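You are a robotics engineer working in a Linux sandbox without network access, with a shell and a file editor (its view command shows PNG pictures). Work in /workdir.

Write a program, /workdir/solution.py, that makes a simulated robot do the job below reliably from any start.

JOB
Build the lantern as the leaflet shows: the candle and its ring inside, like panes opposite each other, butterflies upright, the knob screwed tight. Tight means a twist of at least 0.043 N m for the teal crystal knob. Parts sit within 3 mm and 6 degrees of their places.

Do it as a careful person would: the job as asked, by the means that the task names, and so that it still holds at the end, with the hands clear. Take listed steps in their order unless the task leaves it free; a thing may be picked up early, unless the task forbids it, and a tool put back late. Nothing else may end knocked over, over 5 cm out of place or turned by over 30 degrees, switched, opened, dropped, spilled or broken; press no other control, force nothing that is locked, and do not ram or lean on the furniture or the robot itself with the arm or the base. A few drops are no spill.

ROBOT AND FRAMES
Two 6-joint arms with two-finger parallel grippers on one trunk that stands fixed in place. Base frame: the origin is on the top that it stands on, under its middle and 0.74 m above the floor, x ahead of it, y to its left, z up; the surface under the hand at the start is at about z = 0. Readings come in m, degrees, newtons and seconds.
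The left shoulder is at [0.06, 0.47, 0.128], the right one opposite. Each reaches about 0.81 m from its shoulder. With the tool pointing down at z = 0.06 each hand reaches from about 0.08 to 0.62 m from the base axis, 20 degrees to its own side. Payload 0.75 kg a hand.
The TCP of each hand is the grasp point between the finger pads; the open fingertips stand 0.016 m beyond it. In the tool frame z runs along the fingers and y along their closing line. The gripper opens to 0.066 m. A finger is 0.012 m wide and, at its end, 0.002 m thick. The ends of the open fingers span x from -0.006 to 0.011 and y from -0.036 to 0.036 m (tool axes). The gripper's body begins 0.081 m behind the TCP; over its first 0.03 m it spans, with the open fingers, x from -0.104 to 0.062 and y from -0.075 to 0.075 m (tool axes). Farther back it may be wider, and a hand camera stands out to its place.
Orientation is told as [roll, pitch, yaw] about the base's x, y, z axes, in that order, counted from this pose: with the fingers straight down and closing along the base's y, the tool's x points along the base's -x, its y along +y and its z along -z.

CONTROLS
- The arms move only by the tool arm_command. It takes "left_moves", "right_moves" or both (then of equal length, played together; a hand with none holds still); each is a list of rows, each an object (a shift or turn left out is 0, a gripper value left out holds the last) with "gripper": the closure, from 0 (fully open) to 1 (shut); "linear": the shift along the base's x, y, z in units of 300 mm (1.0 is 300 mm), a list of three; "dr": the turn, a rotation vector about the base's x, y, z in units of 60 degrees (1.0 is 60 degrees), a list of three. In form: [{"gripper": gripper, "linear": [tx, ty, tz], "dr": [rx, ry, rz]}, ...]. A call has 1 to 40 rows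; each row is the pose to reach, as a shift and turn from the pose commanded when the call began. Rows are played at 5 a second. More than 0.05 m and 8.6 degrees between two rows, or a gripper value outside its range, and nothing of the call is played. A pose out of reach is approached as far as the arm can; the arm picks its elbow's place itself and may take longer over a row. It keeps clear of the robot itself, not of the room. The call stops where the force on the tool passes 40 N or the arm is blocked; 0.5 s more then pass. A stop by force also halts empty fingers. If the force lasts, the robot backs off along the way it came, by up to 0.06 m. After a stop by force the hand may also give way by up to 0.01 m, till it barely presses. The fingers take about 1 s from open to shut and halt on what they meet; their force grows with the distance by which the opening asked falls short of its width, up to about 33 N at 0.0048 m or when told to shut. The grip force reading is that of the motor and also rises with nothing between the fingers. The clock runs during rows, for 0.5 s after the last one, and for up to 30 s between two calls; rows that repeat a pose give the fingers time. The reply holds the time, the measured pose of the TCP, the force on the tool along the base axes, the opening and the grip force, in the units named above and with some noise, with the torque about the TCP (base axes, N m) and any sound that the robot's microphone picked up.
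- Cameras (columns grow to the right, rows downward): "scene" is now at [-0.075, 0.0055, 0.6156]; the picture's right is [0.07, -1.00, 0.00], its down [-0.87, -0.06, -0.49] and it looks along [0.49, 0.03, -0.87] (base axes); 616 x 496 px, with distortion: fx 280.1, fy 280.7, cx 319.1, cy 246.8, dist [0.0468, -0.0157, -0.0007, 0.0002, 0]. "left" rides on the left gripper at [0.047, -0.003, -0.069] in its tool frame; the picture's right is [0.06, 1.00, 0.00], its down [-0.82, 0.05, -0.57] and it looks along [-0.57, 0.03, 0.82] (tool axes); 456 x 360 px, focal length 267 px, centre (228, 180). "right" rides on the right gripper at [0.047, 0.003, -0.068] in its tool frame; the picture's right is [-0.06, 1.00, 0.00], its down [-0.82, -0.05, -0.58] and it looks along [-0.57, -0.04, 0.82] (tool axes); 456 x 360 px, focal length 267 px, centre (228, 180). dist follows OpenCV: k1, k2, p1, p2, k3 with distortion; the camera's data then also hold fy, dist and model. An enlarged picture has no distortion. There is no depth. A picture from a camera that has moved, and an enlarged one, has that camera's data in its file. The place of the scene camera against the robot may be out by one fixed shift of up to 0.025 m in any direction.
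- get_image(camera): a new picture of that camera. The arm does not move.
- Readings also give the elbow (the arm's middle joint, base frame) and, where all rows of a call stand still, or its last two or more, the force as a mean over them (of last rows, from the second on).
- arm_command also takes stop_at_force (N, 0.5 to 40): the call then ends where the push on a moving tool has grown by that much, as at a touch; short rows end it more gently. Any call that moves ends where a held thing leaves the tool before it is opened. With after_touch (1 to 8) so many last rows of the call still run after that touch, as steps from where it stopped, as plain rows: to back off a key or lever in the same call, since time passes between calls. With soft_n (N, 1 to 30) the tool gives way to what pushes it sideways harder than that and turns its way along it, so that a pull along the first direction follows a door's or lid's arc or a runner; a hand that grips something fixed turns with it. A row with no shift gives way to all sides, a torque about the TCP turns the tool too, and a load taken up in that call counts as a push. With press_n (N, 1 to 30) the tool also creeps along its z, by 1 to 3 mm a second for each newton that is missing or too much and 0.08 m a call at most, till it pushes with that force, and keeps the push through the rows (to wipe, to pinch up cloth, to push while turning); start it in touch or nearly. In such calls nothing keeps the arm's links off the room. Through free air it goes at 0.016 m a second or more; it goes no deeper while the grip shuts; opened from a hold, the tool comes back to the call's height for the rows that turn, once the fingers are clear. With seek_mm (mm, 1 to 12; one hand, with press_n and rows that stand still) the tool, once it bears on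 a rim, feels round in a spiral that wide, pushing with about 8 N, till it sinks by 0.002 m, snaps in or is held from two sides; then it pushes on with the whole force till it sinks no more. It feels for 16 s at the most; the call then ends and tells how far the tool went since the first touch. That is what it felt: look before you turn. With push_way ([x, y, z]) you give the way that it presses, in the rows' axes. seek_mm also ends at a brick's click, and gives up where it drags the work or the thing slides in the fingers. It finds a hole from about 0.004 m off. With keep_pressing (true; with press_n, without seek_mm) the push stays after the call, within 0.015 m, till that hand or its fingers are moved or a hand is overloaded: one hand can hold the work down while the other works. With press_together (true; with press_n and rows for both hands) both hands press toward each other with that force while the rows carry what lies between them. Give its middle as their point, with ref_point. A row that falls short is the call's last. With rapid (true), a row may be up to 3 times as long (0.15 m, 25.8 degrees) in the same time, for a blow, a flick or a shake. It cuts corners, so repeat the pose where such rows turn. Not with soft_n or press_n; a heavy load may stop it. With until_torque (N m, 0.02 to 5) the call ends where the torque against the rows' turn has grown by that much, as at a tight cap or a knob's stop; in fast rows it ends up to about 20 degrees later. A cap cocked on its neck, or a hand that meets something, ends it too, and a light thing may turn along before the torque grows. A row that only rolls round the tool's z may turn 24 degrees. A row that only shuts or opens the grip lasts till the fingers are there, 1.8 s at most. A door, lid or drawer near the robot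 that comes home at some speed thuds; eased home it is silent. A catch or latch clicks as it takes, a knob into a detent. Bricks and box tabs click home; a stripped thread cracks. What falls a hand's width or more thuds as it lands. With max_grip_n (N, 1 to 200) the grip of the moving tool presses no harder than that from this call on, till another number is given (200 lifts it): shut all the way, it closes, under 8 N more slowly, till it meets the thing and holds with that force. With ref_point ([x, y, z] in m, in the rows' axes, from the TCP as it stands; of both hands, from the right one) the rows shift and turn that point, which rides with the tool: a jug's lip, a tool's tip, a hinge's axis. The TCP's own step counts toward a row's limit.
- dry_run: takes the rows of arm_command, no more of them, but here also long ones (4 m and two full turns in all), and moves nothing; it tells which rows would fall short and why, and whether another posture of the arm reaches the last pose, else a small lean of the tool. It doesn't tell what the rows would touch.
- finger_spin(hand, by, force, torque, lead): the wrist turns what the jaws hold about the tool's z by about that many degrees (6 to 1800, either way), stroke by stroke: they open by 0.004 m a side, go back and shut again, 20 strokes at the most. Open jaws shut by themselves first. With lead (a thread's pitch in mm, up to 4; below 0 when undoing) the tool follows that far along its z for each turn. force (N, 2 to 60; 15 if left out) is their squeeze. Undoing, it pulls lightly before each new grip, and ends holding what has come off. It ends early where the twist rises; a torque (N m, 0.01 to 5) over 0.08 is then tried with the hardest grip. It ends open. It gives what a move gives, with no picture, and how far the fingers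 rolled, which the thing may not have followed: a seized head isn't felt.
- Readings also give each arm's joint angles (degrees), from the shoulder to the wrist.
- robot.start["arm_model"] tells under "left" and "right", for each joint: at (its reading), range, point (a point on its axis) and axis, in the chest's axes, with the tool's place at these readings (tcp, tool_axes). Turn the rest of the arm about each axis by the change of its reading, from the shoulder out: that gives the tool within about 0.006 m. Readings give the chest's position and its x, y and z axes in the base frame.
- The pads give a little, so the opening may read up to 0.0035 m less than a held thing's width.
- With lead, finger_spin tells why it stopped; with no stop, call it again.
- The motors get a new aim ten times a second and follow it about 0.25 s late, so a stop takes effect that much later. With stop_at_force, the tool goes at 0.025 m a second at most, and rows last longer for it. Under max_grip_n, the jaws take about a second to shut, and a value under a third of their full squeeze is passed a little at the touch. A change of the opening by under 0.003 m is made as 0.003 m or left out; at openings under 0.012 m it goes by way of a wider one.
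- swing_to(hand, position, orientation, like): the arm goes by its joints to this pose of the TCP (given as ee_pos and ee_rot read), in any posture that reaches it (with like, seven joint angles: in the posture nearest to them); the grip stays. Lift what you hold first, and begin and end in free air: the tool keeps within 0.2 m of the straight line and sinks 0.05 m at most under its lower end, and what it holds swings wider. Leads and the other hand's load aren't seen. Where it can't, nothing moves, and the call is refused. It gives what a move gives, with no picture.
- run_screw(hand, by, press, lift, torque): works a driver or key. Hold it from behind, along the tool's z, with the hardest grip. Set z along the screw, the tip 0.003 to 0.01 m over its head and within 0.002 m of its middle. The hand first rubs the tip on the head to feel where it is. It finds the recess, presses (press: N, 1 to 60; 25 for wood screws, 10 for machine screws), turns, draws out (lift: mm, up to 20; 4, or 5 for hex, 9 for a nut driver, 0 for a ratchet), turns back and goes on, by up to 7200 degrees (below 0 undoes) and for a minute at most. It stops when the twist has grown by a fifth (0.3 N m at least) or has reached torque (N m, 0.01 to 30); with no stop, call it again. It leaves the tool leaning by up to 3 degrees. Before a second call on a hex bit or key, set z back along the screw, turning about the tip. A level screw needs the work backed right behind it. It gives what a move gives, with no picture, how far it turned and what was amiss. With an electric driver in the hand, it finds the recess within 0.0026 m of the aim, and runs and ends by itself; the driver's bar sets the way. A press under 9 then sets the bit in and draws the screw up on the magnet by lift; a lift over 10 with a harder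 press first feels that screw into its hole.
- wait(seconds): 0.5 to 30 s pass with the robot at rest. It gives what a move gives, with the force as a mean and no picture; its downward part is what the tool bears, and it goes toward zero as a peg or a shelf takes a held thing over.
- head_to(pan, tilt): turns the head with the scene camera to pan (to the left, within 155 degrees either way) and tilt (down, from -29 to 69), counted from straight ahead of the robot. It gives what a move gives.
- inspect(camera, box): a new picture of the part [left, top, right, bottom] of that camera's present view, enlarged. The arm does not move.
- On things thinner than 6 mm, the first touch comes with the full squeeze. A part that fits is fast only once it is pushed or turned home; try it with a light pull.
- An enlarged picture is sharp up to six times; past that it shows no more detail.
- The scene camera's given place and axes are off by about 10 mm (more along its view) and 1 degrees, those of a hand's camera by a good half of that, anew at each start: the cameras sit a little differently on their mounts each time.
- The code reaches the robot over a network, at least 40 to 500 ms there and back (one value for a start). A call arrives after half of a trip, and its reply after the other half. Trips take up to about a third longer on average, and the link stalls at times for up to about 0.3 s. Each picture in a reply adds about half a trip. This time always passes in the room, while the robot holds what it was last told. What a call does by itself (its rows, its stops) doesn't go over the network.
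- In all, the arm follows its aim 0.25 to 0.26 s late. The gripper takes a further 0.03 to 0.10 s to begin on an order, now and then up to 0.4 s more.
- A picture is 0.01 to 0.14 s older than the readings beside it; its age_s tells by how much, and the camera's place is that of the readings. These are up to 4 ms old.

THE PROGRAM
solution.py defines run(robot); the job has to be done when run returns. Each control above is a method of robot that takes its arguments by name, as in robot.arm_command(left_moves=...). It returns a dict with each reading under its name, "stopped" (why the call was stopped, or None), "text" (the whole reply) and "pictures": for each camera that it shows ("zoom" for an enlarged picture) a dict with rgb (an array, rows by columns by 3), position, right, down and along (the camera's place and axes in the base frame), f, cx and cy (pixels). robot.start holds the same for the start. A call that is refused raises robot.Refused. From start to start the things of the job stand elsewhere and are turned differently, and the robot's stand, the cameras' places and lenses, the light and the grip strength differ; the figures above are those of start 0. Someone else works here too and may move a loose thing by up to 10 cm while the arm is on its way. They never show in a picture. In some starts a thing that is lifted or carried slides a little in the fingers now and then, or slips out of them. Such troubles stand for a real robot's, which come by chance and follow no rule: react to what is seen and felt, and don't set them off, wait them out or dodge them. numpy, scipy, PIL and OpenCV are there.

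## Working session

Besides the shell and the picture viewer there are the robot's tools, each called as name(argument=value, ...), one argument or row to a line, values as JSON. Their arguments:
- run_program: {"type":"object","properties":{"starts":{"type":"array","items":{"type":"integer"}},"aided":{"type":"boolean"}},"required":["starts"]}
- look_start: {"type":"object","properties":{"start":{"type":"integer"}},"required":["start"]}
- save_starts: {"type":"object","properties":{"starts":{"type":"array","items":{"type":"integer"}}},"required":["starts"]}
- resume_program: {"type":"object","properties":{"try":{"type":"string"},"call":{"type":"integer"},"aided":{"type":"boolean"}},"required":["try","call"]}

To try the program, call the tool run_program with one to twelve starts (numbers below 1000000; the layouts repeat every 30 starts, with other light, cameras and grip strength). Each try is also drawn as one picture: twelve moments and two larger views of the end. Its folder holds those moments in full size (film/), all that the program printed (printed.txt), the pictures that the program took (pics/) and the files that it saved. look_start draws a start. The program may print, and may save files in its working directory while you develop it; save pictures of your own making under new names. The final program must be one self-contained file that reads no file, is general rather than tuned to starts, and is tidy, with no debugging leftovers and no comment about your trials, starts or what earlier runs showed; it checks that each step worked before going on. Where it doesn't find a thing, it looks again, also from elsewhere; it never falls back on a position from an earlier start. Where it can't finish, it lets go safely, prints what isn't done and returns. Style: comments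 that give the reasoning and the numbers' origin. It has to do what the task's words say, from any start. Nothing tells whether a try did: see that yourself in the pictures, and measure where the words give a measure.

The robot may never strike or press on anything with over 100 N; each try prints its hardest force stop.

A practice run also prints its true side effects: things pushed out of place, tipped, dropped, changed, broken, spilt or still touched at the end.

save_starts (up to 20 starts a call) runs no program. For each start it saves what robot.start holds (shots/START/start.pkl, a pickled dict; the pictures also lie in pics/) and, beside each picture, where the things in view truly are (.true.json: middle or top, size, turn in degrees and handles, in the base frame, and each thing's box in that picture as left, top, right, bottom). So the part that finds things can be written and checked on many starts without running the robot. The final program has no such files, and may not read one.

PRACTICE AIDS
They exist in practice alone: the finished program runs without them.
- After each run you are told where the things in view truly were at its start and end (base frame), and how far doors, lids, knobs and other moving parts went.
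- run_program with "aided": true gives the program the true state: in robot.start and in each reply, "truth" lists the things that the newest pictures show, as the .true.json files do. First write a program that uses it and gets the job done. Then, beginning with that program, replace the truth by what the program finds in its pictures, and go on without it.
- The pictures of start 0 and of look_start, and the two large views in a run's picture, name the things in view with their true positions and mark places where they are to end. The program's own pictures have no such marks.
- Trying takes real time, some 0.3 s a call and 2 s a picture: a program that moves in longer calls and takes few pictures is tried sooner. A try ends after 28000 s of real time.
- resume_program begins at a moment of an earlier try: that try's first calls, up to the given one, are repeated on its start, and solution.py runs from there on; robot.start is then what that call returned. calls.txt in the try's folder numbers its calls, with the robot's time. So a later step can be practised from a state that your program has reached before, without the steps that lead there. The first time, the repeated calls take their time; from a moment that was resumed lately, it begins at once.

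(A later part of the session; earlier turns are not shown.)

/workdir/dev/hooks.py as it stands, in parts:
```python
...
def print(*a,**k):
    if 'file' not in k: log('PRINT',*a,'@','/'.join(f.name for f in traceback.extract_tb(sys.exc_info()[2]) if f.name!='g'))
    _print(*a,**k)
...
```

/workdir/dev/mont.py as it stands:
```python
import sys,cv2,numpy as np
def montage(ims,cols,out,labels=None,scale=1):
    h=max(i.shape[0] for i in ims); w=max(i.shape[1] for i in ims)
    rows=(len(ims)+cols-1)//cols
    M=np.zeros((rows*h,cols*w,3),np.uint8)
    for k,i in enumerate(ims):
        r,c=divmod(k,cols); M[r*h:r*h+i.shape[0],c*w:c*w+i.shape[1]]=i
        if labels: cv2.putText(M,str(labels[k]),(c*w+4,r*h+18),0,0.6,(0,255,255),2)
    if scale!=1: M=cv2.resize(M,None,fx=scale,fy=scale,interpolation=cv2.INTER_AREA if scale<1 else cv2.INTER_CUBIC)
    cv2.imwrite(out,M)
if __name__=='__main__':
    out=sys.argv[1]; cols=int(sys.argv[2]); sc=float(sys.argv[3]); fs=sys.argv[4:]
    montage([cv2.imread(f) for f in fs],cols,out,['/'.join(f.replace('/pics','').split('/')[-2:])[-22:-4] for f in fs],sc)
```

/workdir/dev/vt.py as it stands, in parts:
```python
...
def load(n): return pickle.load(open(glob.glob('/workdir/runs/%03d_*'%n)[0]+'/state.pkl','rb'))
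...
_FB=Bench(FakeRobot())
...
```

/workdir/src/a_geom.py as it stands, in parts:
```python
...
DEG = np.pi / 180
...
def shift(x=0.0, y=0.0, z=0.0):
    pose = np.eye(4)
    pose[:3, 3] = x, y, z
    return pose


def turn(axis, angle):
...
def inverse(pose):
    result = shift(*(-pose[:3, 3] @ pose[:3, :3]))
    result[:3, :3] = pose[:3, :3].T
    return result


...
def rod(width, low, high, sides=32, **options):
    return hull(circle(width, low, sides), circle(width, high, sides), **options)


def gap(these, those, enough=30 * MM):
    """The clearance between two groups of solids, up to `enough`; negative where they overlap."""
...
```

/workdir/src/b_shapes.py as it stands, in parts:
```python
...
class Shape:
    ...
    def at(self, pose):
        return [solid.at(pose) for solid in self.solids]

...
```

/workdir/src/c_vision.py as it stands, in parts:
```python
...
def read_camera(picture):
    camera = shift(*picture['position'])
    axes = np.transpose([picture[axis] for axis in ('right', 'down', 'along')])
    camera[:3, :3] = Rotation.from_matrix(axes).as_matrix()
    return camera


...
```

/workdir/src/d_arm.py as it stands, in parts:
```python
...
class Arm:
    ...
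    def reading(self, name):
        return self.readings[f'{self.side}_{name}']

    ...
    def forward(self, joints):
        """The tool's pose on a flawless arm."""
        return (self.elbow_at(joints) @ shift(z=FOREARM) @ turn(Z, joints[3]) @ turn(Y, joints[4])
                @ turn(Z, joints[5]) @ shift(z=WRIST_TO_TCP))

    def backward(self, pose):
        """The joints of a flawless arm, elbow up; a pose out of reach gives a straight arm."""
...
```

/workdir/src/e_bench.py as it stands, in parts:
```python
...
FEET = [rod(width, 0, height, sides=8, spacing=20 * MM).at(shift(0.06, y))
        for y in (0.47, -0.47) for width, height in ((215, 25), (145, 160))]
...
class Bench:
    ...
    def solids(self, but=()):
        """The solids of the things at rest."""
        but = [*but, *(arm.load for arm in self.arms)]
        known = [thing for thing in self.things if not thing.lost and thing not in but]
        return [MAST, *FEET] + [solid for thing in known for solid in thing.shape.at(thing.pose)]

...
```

run_program(
  starts=[144,145,146,147,148,149,150,151,152,153,154,155],
)

```text
start 144: the program ran to its end; ended at 1446 s after 627 calls; force stops 0; side effects: none; picture: runs/044_start144/film.png
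truly, at the start (base frame, m): lantern base middle [0.264, -0.048, 0.021], turned 178.0 degrees; cream votive candle middle [0.175, 0.176, 0.045], turned -74.0 degrees; gold candle ring middle [0.101, -0.209, 0.014], turned -89.0 degrees; lantern post middle [0.201, 0.09, 0.082], turned -90.0 degrees; butterfly pane middle [0.199, -0.19, 0.066], turned -90.0 degrees; lantern post middle [0.249, 0.09, 0.082], turned -90.0 degrees; teal pane middle [0.295, -0.19, 0.066], turned -90.0 degrees; lantern post middle [0.297, 0.09, 0.082], turned -90.0 degrees; butterfly pane middle [0.247, -0.19, 0.066], turned -90.0 degrees; lantern post middle [0.345, 0.09, 0.082], turned -90.0 degrees; teal pane middle [0.343, -0.19, 0.066], turned -90.0 degrees; lantern roof middle [0.326, 0.292, 0.032], turned -133.0 degrees; teal crystal knob middle [0.267, -0.352, 0.022], turned 85.0 degrees; post rack middle [0.273, 0.09, 0.019], turned -90.0 degrees; leaflet middle [0.49, -0.035, 0.133], turned -90.0 degrees; green project board middle [0.223, -0.035, 0.004], turned -90.0 degrees
truly, at the end (base frame, m): lantern base middle [0.267, -0.04, 0.021], turned -165.0 degrees; lantern post middle [0.213, -0.009, 0.079], turned -74.0 degrees; butterfly pane middle [0.224, -0.053, 0.08], turned -74.0 degrees; lantern post middle [0.321, -0.071, 0.079], turned -165.0 degrees; lantern post middle [0.236, -0.094, 0.079], turned -74.0 degrees; lantern post middle [0.298, 0.014, 0.079], turned -165.0 degrees; teal pane middle [0.279, -0.083, 0.08], turned -164.0 degrees; lantern roof middle [0.267, -0.04, 0.159], turned 106.0 degrees; teal crystal knob middle [0.267, -0.04, 0.191], turned -74.0 degrees; pane rack middle [0.272, -0.19, 0.02], turned -90.0 degrees; post rack middle [0.273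, 0.091, 0.019], turned -90.0 degrees; green project board middle [0.223, -0.035, 0.004], turned -90.0 degrees; leaflet middle [0.49, -0.035, 0.133], turned -90.0 degrees
The lantern is built and its knob is tight.

start 145: the program ran to its end; ended at 1455 s after 737 calls; force stops 0; side effects: none; picture: runs/044_start145/film.png
truly, at the start (base frame, m): lantern base middle [0.245, -0.03, 0.021], turned -153.0 degrees; cream votive candle middle [0.157, 0.229, 0.045], turned 108.0 degrees; gold candle ring middle [0.089, -0.233, 0.014], turned -177.0 degrees; lantern post middle [0.201, 0.09, 0.082], turned -90.0 degrees; butterfly pane middle [0.199, -0.19, 0.066], turned -90.0 degrees; lantern post middle [0.249, 0.09, 0.082], turned -90.0 degrees; teal pane middle [0.295, -0.19, 0.066], turned -90.0 degrees; lantern post middle [0.297, 0.09, 0.082], turned -90.0 degrees; butterfly pane middle [0.247, -0.19, 0.066], turned -90.0 degrees; lantern post middle [0.345, 0.09, 0.082], turned -90.0 degrees; teal pane middle [0.343, -0.19, 0.066], turned -90.0 degrees; lantern roof middle [0.329, 0.266, 0.033], turned 75.0 degrees; teal crystal knob middle [0.255, -0.275, 0.022], turned 106.0 degrees; post rack middle [0.273, 0.09, 0.019], turned -90.0 degrees; pane rack middle [0.273, -0.19, 0.02], turned -90.0 degrees; leaflet middle [0.49, -0.035, 0.133], turned -90.0 degrees
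truly, at the end (base frame, m): lantern base middle [0.266, -0.043, 0.021], turned -77.0 degrees; lantern post middle [0.213, -0.01, 0.079], turned -76.0 degrees; butterfly pane middle [0.309, -0.033, 0.08], turned -77.0 degrees; lantern post middle [0.319, -0.076, 0.079], turned -167.0 degrees; teal pane middle [0.255, 0.0, 0.08], turned -167.0 degrees; lantern post middle [0.233, -0.096, 0.079], turned -77.0 degrees; butterfly pane middle [0.223, -0.053, 0.08], turned -77.0 degrees; lantern post middle [0.299, 0.01, 0.079], turned -168.0 degrees; teal pane middle [0.276, -0.086, 0.08], turned -167.0 degrees; lantern roof middle [0.266, -0.043, 0.159], turned 104.0 degrees; teal crystal knob middle [0.266, -0.043, 0.191], turned -75.0 degrees; pane rack middle [0.273, -0.19, 0.02], turned -90.0 degrees; post rack middle [0.272, 0.092, 0.019], turned -91.0 degrees; green project board middle [0.223, -0.035, 0.004], turned -90.0 degrees; leaflet middle [0.49, -0.035, 0.133], turned -90.0 degrees
The lantern is built and its knob is tight.

start 146: the program ran to its end; ended at 1435 s after 640 calls; force stops 0; side effects: none; picture: runs/044_start146/film.png
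truly, at the start (base frame, m): lantern base middle [0.251, -0.022, 0.021], turned 70.0 degrees; cream votive candle middle [0.118, 0.08, 0.045], turned -90.0 degrees; gold candle ring middle [0.114, -0.233, 0.014], turned -26.0 degrees; lantern post middle [0.201, 0.09, 0.082], turned -90.0 degrees; butterfly pane middle [0.199, -0.19, 0.066], turned -90.0 degrees; lantern post middle [0.249, 0.09, 0.082], turned -90.0 degrees; teal pane middle [0.295, -0.19, 0.066], turned -90.0 degrees; lantern post middle [0.297, 0.09, 0.082], turned -90.0 degrees; butterfly pane middle [0.247, -0.19, 0.066], turned -90.0 degrees; lantern post middle [0.345, 0.09, 0.082], turned -90.0 degrees; teal pane middle [0.343, -0.19, 0.066], turned -90.0 degrees; lantern roof middle [0.2, 0.23, 0.033], turned 98.0 degrees; teal crystal knob middle [0.264, -0.367, 0.015], turned -123.0 degrees; leaflet middle [0.49, -0.035, 0.133], turned -90.0 degrees; post rack middle [0.273, 0.09, 0.019], turned -90.0 degrees; pane rack middle [0.273, -0.19, 0.02], turned -90.0 degrees
truly, at the end (base frame, m): lantern base middle [0.27, -0.042, 0.021], turned 105.0 degrees; lantern post middle [0.239, -0.095, 0.079], turned -76.0 degrees; lantern post middle [0.216, -0.01, 0.079], turned -165.0 degrees; teal pane middle [0.258, 0.001, 0.08], turned -165.0 degrees; lantern post middle [0.302, 0.012, 0.079], turned -165.0 degrees; butterfly pane middle [0.227, -0.053, 0.08], turned -75.0 degrees; lantern post middle [0.324, -0.073, 0.079], turned -76.0 degrees; teal pane middle [0.281, -0.085, 0.08], turned -165.0 degrees; lantern roof middle [0.27, -0.042, 0.159], turned 105.0 degrees; teal crystal knob middle [0.27, -0.042, 0.191], turned -28.0 degrees; pane rack middle [0.273, -0.19, 0.02],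 turned -90.0 degrees; post rack middle [0.272, 0.092, 0.019], turned -90.0 degrees; green project board middle [0.223, -0.035, 0.004], turned -90.0 degrees; leaflet middle [0.49, -0.035, 0.133], turned -90.0 degrees
Trying again, as the post rack is not where it should be.
The lantern is built and its knob is tight.

start 147: the program ran to its end; ended at 1325 s after 603 calls; force stops 0; side effects: none; picture: runs/044_start147/film.png
truly, at the start (base frame, m): lantern base middle [0.217, -0.019, 0.021], turned -77.0 degrees; cream votive candle middle [0.124, 0.215, 0.045], turned -21.0 degrees; gold candle ring middle [0.129, -0.219, 0.014], turned -61.0 degrees; lantern post middle [0.201, 0.09, 0.082], turned -90.0 degrees; butterfly pane middle [0.199, -0.19, 0.066], turned -90.0 degrees; lantern post middle [0.249, 0.09, 0.082], turned -90.0 degrees; teal pane middle [0.295, -0.19, 0.066], turned -90.0 degrees; lantern post middle [0.297, 0.09, 0.082], turned -90.0 degrees; butterfly pane middle [0.247, -0.19, 0.066], turned -90.0 degrees; lantern post middle [0.345, 0.09, 0.082], turned -90.0 degrees; teal pane middle [0.343, -0.19, 0.066], turned -90.0 degrees; lantern roof middle [0.285, 0.274, 0.033], turned 117.0 degrees; post rack middle [0.273, 0.09, 0.019], turned -90.0 degrees; green project board middle [0.223, -0.035, 0.004], turned -90.0 degrees; leaflet middle [0.5, -0.02, 0.133], turned -89.0 degrees; pane rack middle [0.273, -0.19, 0.02], turned -90.0 degrees
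truly, at the end (base frame, m): lantern base middle [0.261, -0.041, 0.021], turned -75.0 degrees; lantern post middle [0.229, -0.094, 0.079], turned -165.0 degrees; butterfly pane middle [0.218, -0.052, 0.08], turned -75.0 degrees; lantern post middle [0.207, -0.009, 0.079], turned -165.0 degrees; lantern post middle [0.292, 0.013, 0.079], turned -166.0 degrees; lantern post middle [0.315, -0.072, 0.079], turned -76.0 degrees; teal pane middle [0.271, -0.083, 0.08], turned -165.0 degrees; lantern roof middle [0.26, -0.041, 0.159], turned 15.0 degrees; teal crystal knob middle [0.26, -0.041, 0.191], turned -165.0 degrees; pane rack middle [0.273, -0.19, 0.02], turned -90.0 degrees; post rack middle [0.273, 0.09, 0.019], turned -90.0 degrees; green project board middle [0.223, -0.035, 0.004], turned -90.0 degrees; leaflet middle [0.5, -0.02, 0.133], turned -89.0 degrees
The lantern is built and its knob is tight.

start 148: the program ran to its end; ended at 1300 s after 641 calls; force stops 0; side effects: none; picture: runs/044_start148/film.png
truly, at the start (base frame, m): lantern base middle [0.325, -0.075, 0.021], turned 8.0 degrees; cream votive candle middle [0.204, 0.155, 0.045], turned -93.0 degrees; gold candle ring middle [0.206, -0.178, 0.014], turned -167.0 degrees; lantern post middle [0.299, 0.069, 0.082], turned -90.0 degrees; butterfly pane middle [0.295, -0.211, 0.066], turned -90.0 degrees; lantern post middle [0.347, 0.068, 0.082], turned -90.0 degrees; teal pane middle [0.391, -0.212, 0.066], turned -90.0 degrees; lantern post middle [0.395, 0.068, 0.082], turned -90.0 degrees; butterfly pane middle [0.343, -0.212, 0.066], turned -90.0 degrees; lantern post middle [0.443, 0.068, 0.082], turned -90.0 degrees; teal pane middle [0.439, -0.212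, 0.066], turned -90.0 degrees; lantern roof middle [0.326, 0.201, 0.033], turned -7.0 degrees; teal crystal knob middle [0.344, -0.35, 0.022], turned 161.0 degrees; pane rack middle [0.369, -0.212, 0.02], turned -90.0 degrees; post rack middle [0.371, 0.068, 0.019], turned -90.0 degrees; green project board middle [0.32, -0.056, 0.004], turned -90.0 degrees
truly, at the end (base frame, m): lantern base middle [0.27, -0.058, 0.021], turned 14.0 degrees; cream votive candle middle [0.271, -0.058, 0.064], turned -149.0 degrees; lantern post middle [0.324, -0.09, 0.079], turned -75.0 degrees; butterfly pane middle [0.227, -0.07, 0.08], turned -75.0 degrees; lantern post middle [0.302, -0.004, 0.079], turned -165.0 degrees; teal pane middle [0.258, -0.015, 0.08], turned -165.0 degrees; lantern post middle [0.216, -0.027, 0.079], turned -165.0 degrees; lantern post middle [0.238, -0.112, 0.079], turned -75.0 degrees; teal pane middle [0.281, -0.101, 0.08], turned -165.0 degrees; lantern roof middle [0.27, -0.058, 0.159], turned 15.0 degrees; teal crystal knob middle [0.27, -0.058, 0.191], turned -163.0 degrees; pane rack middle [0.367, -0.212, 0.02], turned -90.0 degrees; post rack middle [0.371, 0.069, 0.019], turned -91.0 degrees; green project board middle [0.32, -0.056, 0.004], turned -90.0 degrees
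Trying again, as the knob is not where it should be.
The lantern is built and its knob is tight.

start 149: the program ran to its end; ended at 1258 s after 639 calls; force stops 0; side effects: none; picture: runs/044_start149/film.png
truly, at the start (base frame, m): lantern base middle [0.33, -0.065, 0.021], turned 176.0 degrees; cream votive candle middle [0.129, 0.082, 0.037], turned -79.0 degrees; gold candle ring middle [0.205, -0.164, 0.014], turned 169.0 degrees; lantern post middle [0.301, 0.09, 0.082], turned -90.0 degrees; butterfly pane middle [0.299, -0.19, 0.066], turned -90.0 degrees; lantern post middle [0.349, 0.09, 0.082], turned -90.0 degrees; teal pane middle [0.395, -0.19, 0.066], turned -90.0 degrees; lantern post middle [0.397, 0.09, 0.082], turned -90.0 degrees; butterfly pane middle [0.347, -0.19, 0.066], turned -90.0 degrees; lantern post middle [0.445, 0.09, 0.082], turned -90.0 degrees; teal pane middle [0.443, -0.19, 0.066], turned -90.0 degrees; lantern roof middle [0.326, 0.22, 0.033], turned 141.0 degrees; teal crystal knob middle [0.312, -0.281, 0.022], turned -70.0 degrees; post rack middle [0.373, 0.09, 0.019], turned -90.0 degrees; pane rack middle [0.373, -0.19, 0.02], turned -90.0 degrees; green project board middle [0.323, -0.035, 0.004], turned -90.0 degrees
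truly, at the end (base frame, m): lantern base middle [0.269, -0.043, 0.021], turned -87.0 degrees; lantern post middle [0.311, 0.004, 0.079], turned -176.0 degrees; teal pane middle [0.266, 0.001, 0.08], turned -176.0 degrees; lantern post middle [0.223, -0.002, 0.079], turned -177.0 degrees; butterfly pane middle [0.225, -0.046, 0.08], turned -87.0 degrees; lantern post middle [0.228, -0.089, 0.079], turned -177.0 degrees; teal pane middle [0.271, -0.087, 0.08], turned -177.0 degrees; lantern roof middle [0.269, -0.043, 0.159], turned -177.0 degrees; teal crystal knob middle [0.269, -0.043, 0.191], turned -85.0 degrees; pane rack middle [0.372, -0.19, 0.02], turned -90.0 degrees; post rack middle [0.372, 0.089, 0.019], turned -89.0 degrees; green project board middle [0.323, -0.035, 0.004], turned -90.0 degrees
The lantern is built and its knob is tight.

start 150: the program ran to its end; ended at 1283 s after 620 calls; force stops 0; side effects: none; picture: runs/044_start150/film.png
truly, at the start (base frame, m): lantern base middle [0.418, -0.017, 0.021], turned 2.0 degrees; cream votive candle middle [0.205, 0.137, 0.045], turned -117.0 degrees; gold candle ring middle [0.165, -0.215, 0.014], turned 45.0 degrees; lantern post middle [0.301, 0.09, 0.082], turned -90.0 degrees; butterfly pane middle [0.299, -0.19, 0.066], turned -90.0 degrees; lantern post middle [0.349, 0.09, 0.082], turned -90.0 degrees; teal pane middle [0.395, -0.19, 0.066], turned -90.0 degrees; lantern post middle [0.397, 0.09, 0.082], turned -90.0 degrees; butterfly pane middle [0.347, -0.19, 0.066], turned -90.0 degrees; lantern post middle [0.445, 0.09, 0.082], turned -90.0 degrees; teal pane middle [0.443, -0.19, 0.066], turned -90.0 degrees; lantern roof middle [0.365, 0.233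, 0.033], turned -126.0 degrees; teal crystal knob middle [0.338, -0.324, 0.022], turned -18.0 degrees; pane rack middle [0.373, -0.19, 0.02], turned -90.0 degrees; green project board middle [0.323, -0.035, 0.004], turned -90.0 degrees; post rack middle [0.373, 0.09, 0.019], turned -90.0 degrees
truly, at the end (base frame, m): lantern base middle [0.271, -0.041, 0.021], turned -76.0 degrees; lantern post middle [0.239, -0.094, 0.079], turned -76.0 degrees; butterfly pane middle [0.259, 0.003, 0.08], turned -166.0 degrees; lantern post middle [0.324, -0.073, 0.079], turned -166.0 degrees; lantern post middle [0.303, 0.013, 0.079], turned -166.0 degrees; butterfly pane middle [0.281, -0.084, 0.08], turned -166.0 degrees; lantern post middle [0.217, -0.009, 0.079], turned -166.0 degrees; lantern roof middle [0.271, -0.04, 0.159], turned -76.0 degrees; teal crystal knob middle [0.271, -0.04, 0.191], turned -76.0 degrees; pane rack middle [0.371, -0.19, 0.02], turned -90.0 degrees; post rack middle [0.371, 0.092, 0.019], turned -90.0 degrees; green project board middle [0.322, -0.035, 0.004], turned -90.0 degrees
The lantern is built and its knob is tight.

start 151: the program ran to its end; ended at 1373 s after 674 calls; force stops 1, the hardest at 40 N; side effects: none; picture: runs/044_start151/film.png
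truly, at the start (base frame, m): lantern base middle [0.247, -0.047, 0.021], turned -43.0 degrees; cream votive candle middle [0.096, 0.1, 0.045], turned -79.0 degrees; gold candle ring middle [0.102, -0.108, 0.014], turned 4.0 degrees; lantern post middle [0.201, 0.09, 0.082], turned -90.0 degrees; butterfly pane middle [0.199, -0.19, 0.066], turned -90.0 degrees; lantern post middle [0.249, 0.09, 0.082], turned -90.0 degrees; teal pane middle [0.295, -0.19, 0.066], turned -90.0 degrees; lantern post middle [0.297, 0.09, 0.082], turned -90.0 degrees; butterfly pane middle [0.247, -0.19, 0.066], turned -90.0 degrees; lantern post middle [0.345, 0.09, 0.082], turned -90.0 degrees; teal pane middle [0.343, -0.19, 0.066], turned -90.0 degrees; lantern roof middle [0.247, 0.281, 0.033], turned -23.0 degrees; teal crystal knob middle [0.223, -0.278, 0.022], turned -45.0 degrees; leaflet middle [0.49, -0.035, 0.133], turned -90.0 degrees; post rack middle [0.273, 0.09, 0.019], turned -90.0 degrees; green project board middle [0.223, -0.035, 0.004], turned -90.0 degrees
truly, at the end (base frame, m): lantern base middle [0.26, -0.042, 0.021], turned 13.0 degrees; lantern post middle [0.227, -0.095, 0.079], turned -76.0 degrees; butterfly pane middle [0.216, -0.053, 0.08], turned -77.0 degrees; lantern post middle [0.312, -0.075, 0.079], turned -168.0 degrees; teal pane middle [0.249, 0.001, 0.08], turned -167.0 degrees; lantern post middle [0.206, -0.01, 0.079], turned -167.0 degrees; lantern post middle [0.292, 0.011, 0.079], turned -167.0 degrees; teal pane middle [0.269, -0.085, 0.08], turned -167.0 degrees; lantern roof middle [0.259, -0.043, 0.159], turned 13.0 degrees; teal crystal knob middle [0.259, -0.043, 0.191], turned -76.0 degrees; pane rack middle [0.273,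 -0.191, 0.02], turned -90.0 degrees; post rack middle [0.273, 0.089, 0.019], turned -89.0 degrees; green project board middle [0.223, -0.035, 0.004], turned -90.0 degrees; leaflet middle [0.49, -0.035, 0.133], turned -90.0 degrees
The lantern is built and its knob is tight.

start 152: the program ran to its end; ended at 1236 s after 598 calls; force stops 0; side effects: none; picture: runs/044_start152/film.png
truly, at the start (base frame, m): lantern base middle [0.245, -0.033, 0.021], turned 150.0 degrees; cream votive candle middle [0.077, 0.131, 0.045], turned -152.0 degrees; gold candle ring middle [0.108, -0.21, 0.014], turned 157.0 degrees; lantern post middle [0.201, 0.09, 0.082], turned -90.0 degrees; butterfly pane middle [0.199, -0.19, 0.066], turned -90.0 degrees; lantern post middle [0.249, 0.09, 0.082], turned -90.0 degrees; teal pane middle [0.295, -0.19, 0.066], turned -90.0 degrees; lantern post middle [0.297, 0.09, 0.082], turned -90.0 degrees; butterfly pane middle [0.247, -0.19, 0.066], turned -90.0 degrees; lantern post middle [0.345, 0.09, 0.082], turned -90.0 degrees; teal pane middle [0.343, -0.19, 0.066], turned -90.0 degrees; lantern roof middle [0.211, 0.247, 0.033], turned 102.0 degrees; teal crystal knob middle [0.265, -0.287, 0.022], turned -62.0 degrees; post rack middle [0.273, 0.09, 0.019], turned -90.0 degrees; pane rack middle [0.273, -0.19, 0.02], turned -90.0 degrees; leaflet middle [0.49, -0.035, 0.133], turned -90.0 degrees
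truly, at the end (base frame, m): lantern base middle [0.267, -0.035, 0.021], turned -165.0 degrees; lantern post middle [0.212, -0.005, 0.079], turned -74.0 degrees; teal pane middle [0.254, 0.007, 0.08], turned -164.0 degrees; lantern post middle [0.235, -0.089, 0.079], turned -75.0 degrees; butterfly pane middle [0.223, -0.047, 0.08], turned -75.0 degrees; lantern post middle [0.297, 0.019, 0.079], turned -164.0 degrees; teal pane middle [0.278, -0.078, 0.08], turned -164.0 degrees; lantern roof middle [0.266, -0.035, 0.159], turned 16.0 degrees; teal crystal knob middle [0.266, -0.035, 0.191], turned -74.0 degrees; pane rack middle [0.272, -0.191, 0.02], turned -90.0 degrees; post rack middle [0.272, 0.092, 0.019], turned -90.0 degrees; green project board middle [0.223, -0.035, 0.004], turned -90.0 degrees; leaflet middle [0.49, -0.035, 0.133], turned -90.0 degrees
The lantern is built and its knob is tight.

start 153: the program ran to its end; ended at 1341 s after 648 calls; force stops 0; side effects: none; picture: runs/044_start153/film.png
truly, at the start (base frame, m): lantern base middle [0.253, -0.034, 0.021], turned -92.0 degrees; cream votive candle middle [0.165, 0.183, 0.045], turned 66.0 degrees; gold candle ring middle [0.101, -0.055, 0.014], turned 170.0 degrees; lantern post middle [0.201, 0.09, 0.082], turned -90.0 degrees; butterfly pane middle [0.199, -0.19, 0.066], turned -90.0 degrees; lantern post middle [0.249, 0.09, 0.082], turned -90.0 degrees; teal pane middle [0.295, -0.19, 0.066], turned -90.0 degrees; lantern post middle [0.297, 0.09, 0.082], turned -90.0 degrees; butterfly pane middle [0.247, -0.19, 0.066], turned -90.0 degrees; lantern post middle [0.345, 0.09, 0.082], turned -90.0 degrees; teal pane middle [0.343, -0.19, 0.066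], turned -90.0 degrees; lantern roof middle [0.273, 0.207, 0.033], turned -90.0 degrees; teal crystal knob middle [0.079, -0.261, 0.022], turned 75.0 degrees; post rack middle [0.273, 0.09, 0.019], turned -90.0 degrees; leaflet middle [0.497, -0.023, 0.133], turned -90.0 degrees; green project board middle [0.223, -0.035, 0.004], turned -90.0 degrees
truly, at the end (base frame, m): lantern base middle [0.269, -0.043, 0.021], turned -76.0 degrees; lantern post middle [0.216, -0.011, 0.079], turned -76.0 degrees; butterfly pane middle [0.226, -0.054, 0.08], turned -75.0 degrees; lantern post middle [0.323, -0.075, 0.079], turned -166.0 degrees; lantern post middle [0.237, -0.096, 0.079], turned -77.0 degrees; lantern post middle [0.301, 0.011, 0.079], turned -166.0 degrees; teal pane middle [0.279, -0.086, 0.08], turned -166.0 degrees; lantern roof middle [0.269, -0.043, 0.159], turned -75.0 degrees; teal crystal knob middle [0.269, -0.043, 0.191], turned -75.0 degrees; pane rack middle [0.272, -0.19, 0.02], turned -90.0 degrees; post rack middle [0.272, 0.091, 0.019], turned -90.0 degrees; green project board middle [0.223, -0.035, 0.004], turned -90.0 degrees; leaflet middle [0.497, -0.023, 0.133], turned -90.0 degrees
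The lantern is built and its knob is tight.

start 154: the program ran to its end; ended at 1743 s after 757 calls; force stops 0; side effects: none; picture: runs/044_start154/film.png
truly, at the start (base frame, m): lantern base middle [0.287, -0.057, 0.021], turned -168.0 degrees; cream votive candle middle [0.001, 0.1, 0.037], turned 22.0 degrees; gold candle ring middle [0.104, -0.048, 0.014], turned -153.0 degrees; lantern post middle [0.201, 0.09, 0.082], turned -90.0 degrees; butterfly pane middle [0.199, -0.19, 0.066], turned -90.0 degrees; lantern post middle [0.249, 0.09, 0.082], turned -90.0 degrees; teal pane middle [0.295, -0.19, 0.066], turned -90.0 degrees; lantern post middle [0.297, 0.09, 0.082], turned -90.0 degrees; butterfly pane middle [0.247, -0.19, 0.066], turned -90.0 degrees; lantern post middle [0.345, 0.09, 0.082], turned -90.0 degrees; teal pane middle [0.343, -0.19, 0.066], turned -90.0 degrees; lantern roof middle [0.347, 0.27, 0.033], turned -128.0 degrees; teal crystal knob middle [0.231, -0.325, 0.022], turned -87.0 degrees; leaflet middle [0.49, -0.035, 0.133], turned -90.0 degrees; post rack middle [0.273, 0.09, 0.019], turned -90.0 degrees; green project board middle [0.223, -0.035, 0.004], turned -90.0 degrees
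truly, at the end (base frame, m): lantern base middle [0.261, -0.038, 0.021], turned -165.0 degrees; cream votive candle middle [0.262, -0.037, 0.064], turned 118.0 degrees; gold candle ring middle [0.262, -0.037, 0.04], turned 162.0 degrees; lantern post middle [0.23, -0.092, 0.079], turned -165.0 degrees; butterfly pane middle [0.218, -0.05, 0.08], turned -75.0 degrees; lantern post middle [0.207, -0.007, 0.079], turned -164.0 degrees; teal pane middle [0.249, 0.005, 0.08], turned -165.0 degrees; lantern post middle [0.292, 0.016, 0.079], turned -165.0 degrees; lantern post middle [0.315, -0.069, 0.079], turned -76.0 degrees; teal pane middle [0.272, -0.08, 0.08], turned -165.0 degrees; lantern roof middle [0.261, -0.038, 0.159], turned -165.0 degrees; teal crystal knob middle [0.261, -0.038, 0.191], turned -166.0 degrees; pane rack middle [0.273, -0.19, 0.02], turned -90.0 degrees; post rack middle [0.273, 0.09, 0.019], turned -89.0 degrees; green project board middle [0.223, -0.035, 0.004], turned -90.0 degrees; leaflet middle [0.49, -0.035, 0.133], turned -90.0 degrees
Trying again, as the post does not go in.
The lantern is built and its knob is tight.

start 155: the program ran to its end; ended at 1263 s after 625 calls; force stops 0; side effects: none; picture: runs/044_start155/film.png
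truly, at the start (base frame, m): lantern base middle [0.346, -0.035, 0.021], turned -43.0 degrees; cream votive candle middle [0.145, 0.094, 0.045], turned 103.0 degrees; gold candle ring middle [0.12, -0.191, 0.014], turned 120.0 degrees; lantern post middle [0.251, 0.09, 0.082], turned -90.0 degrees; butterfly pane middle [0.249, -0.19, 0.066], turned -90.0 degrees; lantern post middle [0.299, 0.09, 0.082], turned -90.0 degrees; teal pane middle [0.345, -0.19, 0.066], turned -90.0 degrees; lantern post middle [0.347, 0.09, 0.082], turned -90.0 degrees; butterfly pane middle [0.297, -0.19, 0.066], turned -90.0 degrees; lantern post middle [0.395, 0.09, 0.082], turned -90.0 degrees; teal pane middle [0.393, -0.19, 0.066], turned -90.0 degrees; lantern roof middle [0.295, 0.237, 0.033], turned 71.0 degrees; teal crystal knob middle [0.226, -0.378, 0.013], turned -52.0 degrees; post rack middle [0.323, 0.09, 0.019], turned -90.0 degrees; pane rack middle [0.323, -0.19, 0.02], turned -90.0 degrees; green project board middle [0.273, -0.035, 0.004], turned -90.0 degrees
truly, at the end (base frame, m): lantern base middle [0.265, -0.04, 0.021], turned 12.0 degrees; lantern post middle [0.231, -0.092, 0.079], turned -79.0 degrees; lantern post middle [0.212, -0.006, 0.079], turned -167.0 degrees; teal pane middle [0.255, 0.004, 0.08], turned -168.0 degrees; lantern post middle [0.298, 0.013, 0.079], turned -168.0 degrees; butterfly pane middle [0.222, -0.049, 0.08], turned -78.0 degrees; lantern post middle [0.317, -0.074, 0.079], turned -79.0 degrees; teal pane middle [0.273, -0.083, 0.08], turned -169.0 degrees; lantern roof middle [0.264, -0.04, 0.159], turned 12.0 degrees; teal crystal knob middle [0.264, -0.04, 0.191], turned -168.0 degrees; pane rack middle [0.323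, -0.19, 0.02], turned -90.0 degrees; post rack middle [0.322, 0.09, 0.019], turned -90.0 degrees; green project board middle [0.273, -0.035, 0.004], turned -90.0 degrees; leaflet middle [0.54, -0.035, 0.133], turned -90.0 degrees
Trying again, as the right arm fell short of its aim.
Trying again, as the right arm fell short of its aim.
Trying again, as the right arm fell short of its aim.
Trying again, as the right arm fell short of its aim.
The lantern is built and its knob is tight.
```

```bash
cd /workdir; ls runs/044_start155 runs/044_start155/pics | head -12; head -c 600 runs/044_start155/calls.txt; echo; for r in 151 155; do echo == $r; grep -nE "swing_to|stop|short" runs/044_start$r/calls.txt | cut -c1-220 | head -30; done
```

```text
runs/044_start155:
calls.txt
film
film.png
pics
printed.txt
solution.py

runs/044_start155/pics:
000_left.json
000_left.png
000_right.json
1 0.8 s swing_to
2 1.6 s swing_to
3 5.4 s arm_command
4 8.7 s arm_command
5 8.7 s get_image
6 16.7 s arm_command
7 21.3 s arm_command
8 22.3 s arm_command
9 22.7 s inspect
10 25.9 s arm_command
11 26.0 s inspect
12 30.4 s arm_command
13 30.6 s inspect
14 35.8 s arm_command
15 36.6 s arm_command
16 36.7 s inspect
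17 41.9 s arm_command
18 42.0 s inspect
19 47.4 s arm_command
20 48.2 s arm_command
21 48.4 s inspect
22 52.7 s arm_command
23 52.9 s inspect
24 58.4 s arm_command
25 62.0 s arm_command
26 66.6 s arm_command
27 70.2 s arm_command
28 70.3 s inspect
29 73.9 s arm_command
30 74.0 s inspec
== 151
1:1 0.8 s swing_to
2:2 1.6 s swing_to
504:504 994.5 s swing_to
505:505 995.3 s swing_to
661:661 1352.5 s swing_to
662:662 1353.3 s swing_to
667:667 1359.0 s swing_to
668:668 1359.8 s swing_to
== 155
1:1 0.8 s swing_to
2:2 1.6 s swing_to
505:505 996.9 s swing_to
506:506 997.8 s swing_to
514:514 1007.5 s swing_to
515:515 1008.3 s swing_to
520:520 1013.7 s swing_to
521:521 1014.5 s swing_to
527:527 1021.2 s swing_to
528:528 1022.0 s swing_to
612:612 1242.2 s swing_to
613:613 1243.2 s swing_to
618:618 1249.4 s swing_to
619:619 1250.2 s swing_to
```

View /workdir/runs/044_start155/film.png

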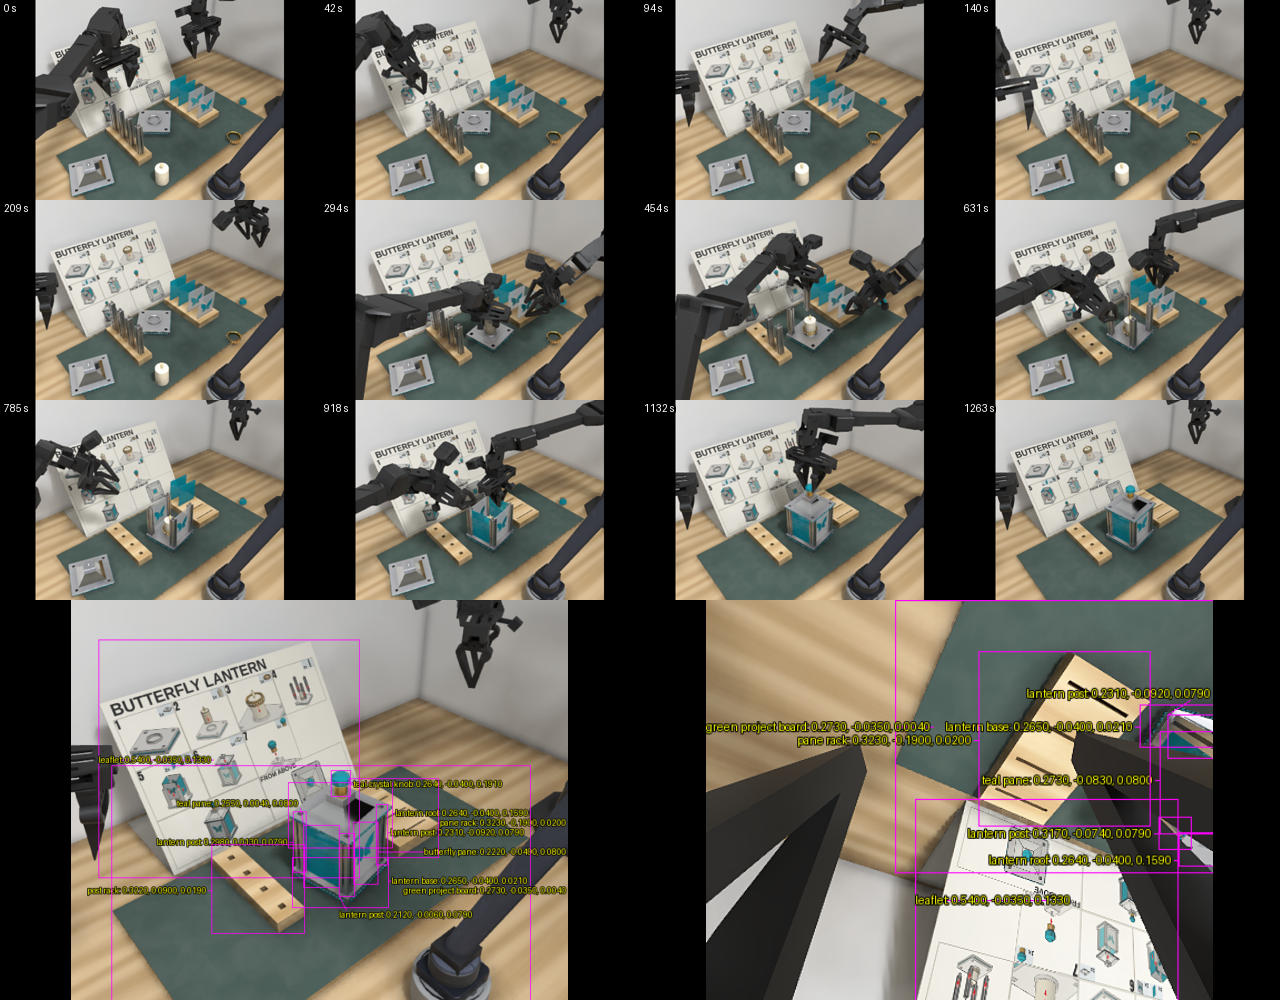

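```bash
cd /workdir && ls runs/044_start155/pics | wc -l; ls runs/044_start155/pics | tail -8; cat runs/044_start155/pics/$(ls runs/044_start155/pics | grep json | tail -1); echo; sed -n '496,540p' runs/044_start155/calls.txt | tr '\n' ';'; echo; sed -n '494,510p' runs/044_start151/calls.txt | tr '\n' ';'; echo; python - <<'E'
exec(open('/workdir/dev/vt.py').read())
st=pickle.load(open('/workdir/runs/042_start122/state.pkl','rb'))
for n,name,k,r in st['calls'][510:520]:
    print(n,name,len(k.get('left_moves',[])),r.get('left_ee_pos'),r.get('left_contact_force'),r.get('left_opening'),r.get('left_joint angles'))
E
grep -h "== knob" runs/039_start5/log.txt runs/04*/log.txt | cut -c15-150 | sort -k9 | head -0; grep -A12 "== knob" runs/039_start5/log.txt | cut -c1-150 | sed 's/  */ /g'
```

```text
228
606_zoom.json
606_zoom.png
610_zoom.json
610_zoom.png
614_zoom.json
614_zoom.png
681_zoom.json
681_zoom.png
{"position": [0.3689, -0.2015, 0.2865], "right": [-0.8578, -0.5135, 0.0226], "down": [-0.1239, 0.2492, 0.9605], "along": [-0.4988, 0.8211, -0.2774], "f": 741.1, "cx": 232.0, "cy": 328.1, "age_s": 0.037}
496 978.8 s arm_command;497 982.6 s arm_command;498 984.8 s arm_command;499 984.9 s inspect;500 989.8 s arm_command;501 993.2 s arm_command;502 993.3 s inspect;503 995.3 s arm_command;504 996.1 s arm_command;505 996.9 s swing_to;506 997.8 s swing_to;507 999.5 s arm_command;508 999.6 s inspect;509 1001.6 s arm_command;510 1003.0 s arm_command;511 1004.5 s arm_command;512 1005.9 s arm_command;513 1006.7 s arm_command;514 1007.5 s swing_to;515 1008.3 s swing_to;516 1010.0 s arm_command;517 1010.1 s inspect;518 1012.1 s arm_command;519 1012.9 s arm_command;520 1013.7 s swing_to;521 1014.5 s swing_to;522 1016.0 s arm_command;523 1016.1 s inspect;524 1018.1 s arm_command;525 1019.5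 s arm_command;526 1020.4 s arm_command;527 1021.2 s swing_to;528 1022.0 s swing_to;529 1023.8 s arm_command;530 1023.9 s inspect;531 1025.9 s arm_command;532 1027.3 s arm_command;533 1028.7 s arm_command;534 1029.9 s arm_command;535 1032.5 s arm_command;536 1037.4 s arm_command;537 1041.8 s arm_command;538 1045.6 s arm_command;539 1045.7 s inspect;540 1049.0 s arm_command;
494 977.4 s arm_command;495 980.7 s arm_command;496 983.5 s arm_command;497 983.7 s inspect;498 987.6 s arm_command;499 987.7 s inspect;500 989.7 s arm_command;501 991.1 s arm_command;502 992.5 s arm_command;503 993.6 s arm_command;504 994.5 s swing_to;505 995.3 s swing_to;506 996.1 s arm_command;507 998.7 s arm_command;508 1003.4 s arm_command;509 1004.2 s arm_command;510 1008.6 s arm_command;
511 inspect 0 None None None None
512 arm_command 15 [0.2043, 0.2463, 0.0866] [1.2, -1.9, 6.5] 0.054 [70.4, -11.4, 0.0, 133.0, -21.0, 58.8, 90.0]
513 inspect 0 None None None None
514 arm_command 6 [0.2134, 0.2495, 0.0612] [0.9, -1.7, 7.4] 0.054 [68.5, -8.0, 0.0, 135.4, -22.8, 53.1, 91.4]
515 arm_command 4 [0.2134, 0.2493, 0.0564] [-0.2, -1.6, 6.2] 0.054 [68.5, -7.3, 0.0, 135.9, -23.1, 52.0, 91.7]
516 arm_command 4 [0.2144, 0.2494, 0.0517] [-0.5, -2.7, 7.0] 0.054 [68.3, -6.5, 0.0, 136.1, -23.4, 51.0, 91.9]
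517 arm_command 1 [0.2148, 0.2491, 0.0529] [-0.2, -0.1, 2.5] 0.0314 [68.2, -6.8, 0.0, 136.1, -23.5, 51.0, 91.8]
518 swing_to 0 [0.2149, 0.2491, 0.0529] [0.4, 0.0, 6.8] 0.0314 [68.2, -6.8, 0.0, 136.1, -23.5, 51.0, 91.8]
519 swing_to 0 [0.2149, 0.2491, 0.0529] [0.0, -0.5, 6.7] 0.0314 [68.2, -6.8, 0.0, 136.1, -23.5, 51.0, 91.8]
520 arm_command 1 [0.2149, 0.2491, 0.0529] [-0.3, -0.7, 7.3] 0.0314 [68.2, -6.8, 0.0, 136.1, -23.5, 51.0, 91.8]
 573 1237 1250 == knob right cost 0.91 tilt -35 from (233.5 -390.9 9.5) to (264.4 -40.7 180.2) q [50 23 67 34 92 83]
 576 1245 1254 eye_up v106 0.80 -0.1 -1.0 -0.1 | -0.0 -0.0 0.1 TRUE(2.9 0.7 0.4) t79
 578 1250 1257 line_up True -1.3 2.6 3.0 | 0.1 -0.3 0.2 2.6s
 581 1256 1264 picked 2.5 2.5 1.5 | 0.6 -0.1 -0.7 open 26.0
 585 1266 1272 register v107 0.61 0.7 0.5 0.4 | 0.1 -0.0 -0.1 az 134 0.1s
 587 1271 1275 register v108 0.73 1.4 0.8 0.4 | 0.1 0.2 0.1 az 74 0.1s
 587 1271 1276 gauge 0.82 0.9 1.1 -1.1 | -1.9 0.5 -1.5 TRUE(0.6 0.1 -0.7) t3
 593 1286 1284 line_up True 0.0 -0.4 2.0 | -0.1 0.0 -0.2 3.9s
 595 1289 1290 lower -1 0.0 -0.1 1.0 | 0.0 -0.0 -0.3 5.5s
 596 1289 1291 register v109 0.75 0.4 0.7 0.5 | 0.5 0.3 -0.3 az 135 0.1s
 596 1289 1291 gauge 0.84 0.4 0.4 -0.6 | -0.3 -0.5 0.3 TRUE(-0.1 -0.4 0.1) t1
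 596 1289 1291 seen_off [0.4 0.6 0.6] 1.3s
 596 1289 1291 enter knob True 12.0s
```

```bash
cd /workdir && python - <<'E'
exec(open('/workdir/dev/vt.py').read())
import json
fs=sorted(glob.glob('runs/044_start155/pics/*.json'))[-14:]
a=_FB.arms[1]; ims=[]
for f in fs:
    d=json.load(open(f)); T=read_camera(d)@inverse(a.mount)
    print(f[-14:],(T[:3,3]*1e3).round(),T[:3,2],(a.backward(T)/DEG).round(1))
for f in fs[3:9]: ims.append(cv2.resize(cv2.imread(f[:-4]+'png'),(228,180)))
cv2.imwrite('/tmp/a.png',np.hstack(ims))
# all "out of reach" replies seen so far
for f in sorted(glob.glob('runs/0[34]*/state.pkl')):
    try: st=pickle.load(open(f,'rb'))
    except Exception: continue
    k=0
    for n,name,kw,r in st.get('calls',[]):
        key=[x for x in r if 'out of reach' in x]
        if key and k<2:
            k+=1; s='left' if 'left_moves' in kw else 'right'
            print(f[5:-10],n,s,r[s+'_ee_pos'],r[s+'_joint angles'],r[s+'_opening'],str(r[key[0]])[:150])
E
```

```text
/538_zoom.json [ 371. -117.  222.] [-0.64  0.49 -0.6 ] [  30.2   31.5   60.6   50.7  106.4 -107.1]
/548_zoom.json [ 251. -172.  217.] [ 0.09  0.8  -0.59] [ 38.7 -23.5 131.6  56.4  43.1 -79. ]
/553_zoom.json [ 288. -144.  230.] [-0.14  0.62 -0.77] [ 38.2  -5.5 104.7  38.7  67.  -78.1]
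/556_zoom.json [ 198. -345.   43.] [ 0.43 -0.51 -0.74] [ 77.2  -1.4 144.2 -34.7  69.9 150. ]
/562_zoom.json [ 197. -342.   44.] [ 0.44 -0.51 -0.74] [ 78.   -1.2 143.8 -34.9  70.3 150.9]
/571_zoom.json [ 200. -345.   44.] [ 0.44 -0.51 -0.74] [ 77.3  -1.5 144.3 -35.4  70.  150.4]
/577_zoom.json [ 199. -346.   42.] [ 0.44 -0.52 -0.73] [ 77.4  -1.2 144.5 -35.3  69.9 150.1]
/585_zoom.json [ 198. -344.   46.] [ 0.44 -0.51 -0.74] [ 77.7  -2.  144.1 -34.9  70.8 150.4]
/594_zoom.json [262.  75. 293.] [ 0.   -0.64 -0.77] [ 73.3  54.3  11.2 -22.4 151.  143.3]
/596_zoom.json [335.  51. 293.] [-0.42 -0.5  -0.76] [  60.    55.    11.2   14.4  153.3 -163.2]
/606_zoom.json [263.  75. 294.] [ 0.   -0.64 -0.77] [ 73.3  54.2  11.2 -22.5 150.8 143.4]
/610_zoom.json [263.  74. 272.] [ 0.   -0.63 -0.77] [ 73.2  55.7  11.2 -21.6 149.4 143.9]
/614_zoom.json [263. -33. 242.] [ 0.02  0.01 -1.  ] [  65.5   26.4   49.8   -1.   102.6 -126.5]
/681_zoom.json [ 327. -133.  263.] [-0.34  0.53 -0.78] [ 34.8   9.1  80.2  38.7  89.1 -89.3]
031_start5 565 right [0.2112, -0.3592, 0.0227] [73.5, 1.0, 0.0, 147.6, -39.4, 63.6, 152.4] 0.0488 row 1 (row 1: the arm would meet the robot's body; short by 0.006 m and 0.0 degrees)
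034_start24 542 right [0.25, -0.3826, 0.0338] [-13.3, -8.7, 0.0, 154.5, 52.3, 54.7, 41.4] 0.049 row 2 (row 2: the arm would meet the robot's body; short by 0.004 m and 0.0 degrees)
034_start24 543 right [0.2498, -0.3822, 0.0337] [-13.2, -8.6, 0.0, 154.5, 52.3, 54.7, 41.5] 0.049 row 2 (row 2: the arm would meet the robot's body; short by 0.009 m and 0.0 degrees)
039_start30 97 right [0.324, -0.0337, 0.0496] [61.1, 22.5, 0.0, 97.8, -9.9, 36.1, 21.0] 0.0471 row 13 (row 13: the arm would meet the other arm; short by 0.009 m and 4.0 degrees)
```

```bash
cd /workdir && cat > dev/t_self.py <<'E'
exec(open('/workdir/dev/vt.py').read())
import json
def gaps(a,q,op):
    S=a.solids(q,op); F=FEET[2*(a.side=='right'):][:2]
    up=rod(80,0,300,8,spacing=.01).at(a.shoulder@turn(Z,q[0])@turn(Y,q[1]))
    return np.array([[gap([s],[o],.2) for s in S[:-1]] for o in F+[up]])*1e3
a=_FB.arms[1]
np.set_printoptions(precision=0)
for q in ([73.5,1,147.6,-39.4,63.6,152.4],[-13.3,-8.7,154.5,52.3,54.7,41.4]):
    print(gaps(a,np.array(q)*DEG,.049))
T=a.forward(np.array([77.3,-1.5,144.3,-35.4,70,150.4])*DEG)@shift(z=.033); q=a.backward(T); print(q/DEG,T[:3,3]*1e3); print(gaps(a,q,.049))
R=[]
for f in sorted(glob.glob('runs/0[34]*/state.pkl')):
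    try: st=pickle.load(open(f,'rb'))
    except Exception: continue
    best=None
    for n,name,kw,r in st.get('calls',[]):
        for arm in _FB.arms:
            if arm.side+'_moves' in kw and r[arm.side+'_joint angles'][3]>132:
                arm.readings.update(r); q=arm.joints; g=gaps(arm,q,arm.reading('opening'))
                if best is None or g.min()<best[0]: best=(g.min(),f[5:-10],arm.side,q/DEG,g.min(1),g.argmin(1))
    if best: R.append(best)
for r in sorted(R,key=lambda r:r[0])[:14]: print(*r[1:])
E
python dev/t_self.py
```

```text
[[101.  25.  30.  64.  84.  59.  68.]
 [136.  55.  31.  96.  78.  84.  70.]
 [162.  84.  60. 126. 105. 111.  97.]]
[[104.  23.  41.  76.  42.  54.  74.]
 [139.  57.  29.  97.  76.  82.  59.]
 [169.  87.  59. 128. 104. 112.  89.]]
[ 73.   2. 148. -40.  63. 153.] [ 214. -362.   19.]
[[101.  25.  26.  64.  80.  59.  64.]
 [136.  56.  31.  96.  78.  85.  71.]
 [163.  85.  61. 126. 105. 111.  98.]]
031_start7 right [ 83.   1. 141. -20.  71. -23.] [15. 41. 76.] [0 0 2]
034_start24 right [ -21.    0.  152.   53.   64. -148.] [21. 31. 59.] [0 2 2]
042_start129 right [  -2.  -42.  133.   13.   92. -104.] [149.  23.  64.] [0 0 0]
043_start138 right [103.   1. 148. -45.  67. -29.] [24. 32. 64.] [0 2 2]
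031_start5 right [ 74.   1. 148. -39.  64. 153.] [25. 30. 60.] [1 2 2]
040_start108 right [103.   1. 148. -45.  67. -29.] [25. 33. 65.] [0 2 2]
031_start18 right [103.   1. 148. -45.  67. -28.] [25. 33. 64.] [0 2 2]
039_start5 right [ 74.   1. 147. -39.  64. 152.] [25. 31. 60.] [1 2 2]
039_start105 right [ 53. -20. 139.   7.  83.   1.] [56. 26. 51.] [1 3 3]
042_start123 right [  46.    1.  148.   47.   62. -152.] [27. 38. 70.] [2 2 2]
043_start143 right [ 98.  -2. 149. -45.  60. -36.] [27. 38. 69.] [0 2 2]
043_start134 right [ 34. -26. 142.  24.  76. -42.] [65. 28. 68.] [1 3 3]
038_start24 right [ 12.   4. 144.  44.  59.  35.] [29. 61. 90.] [2 2 2]
043_start137 right [ 60.  -3. 140.  18.  63.  25.] [33. 51. 79.] [1 2 2]
```

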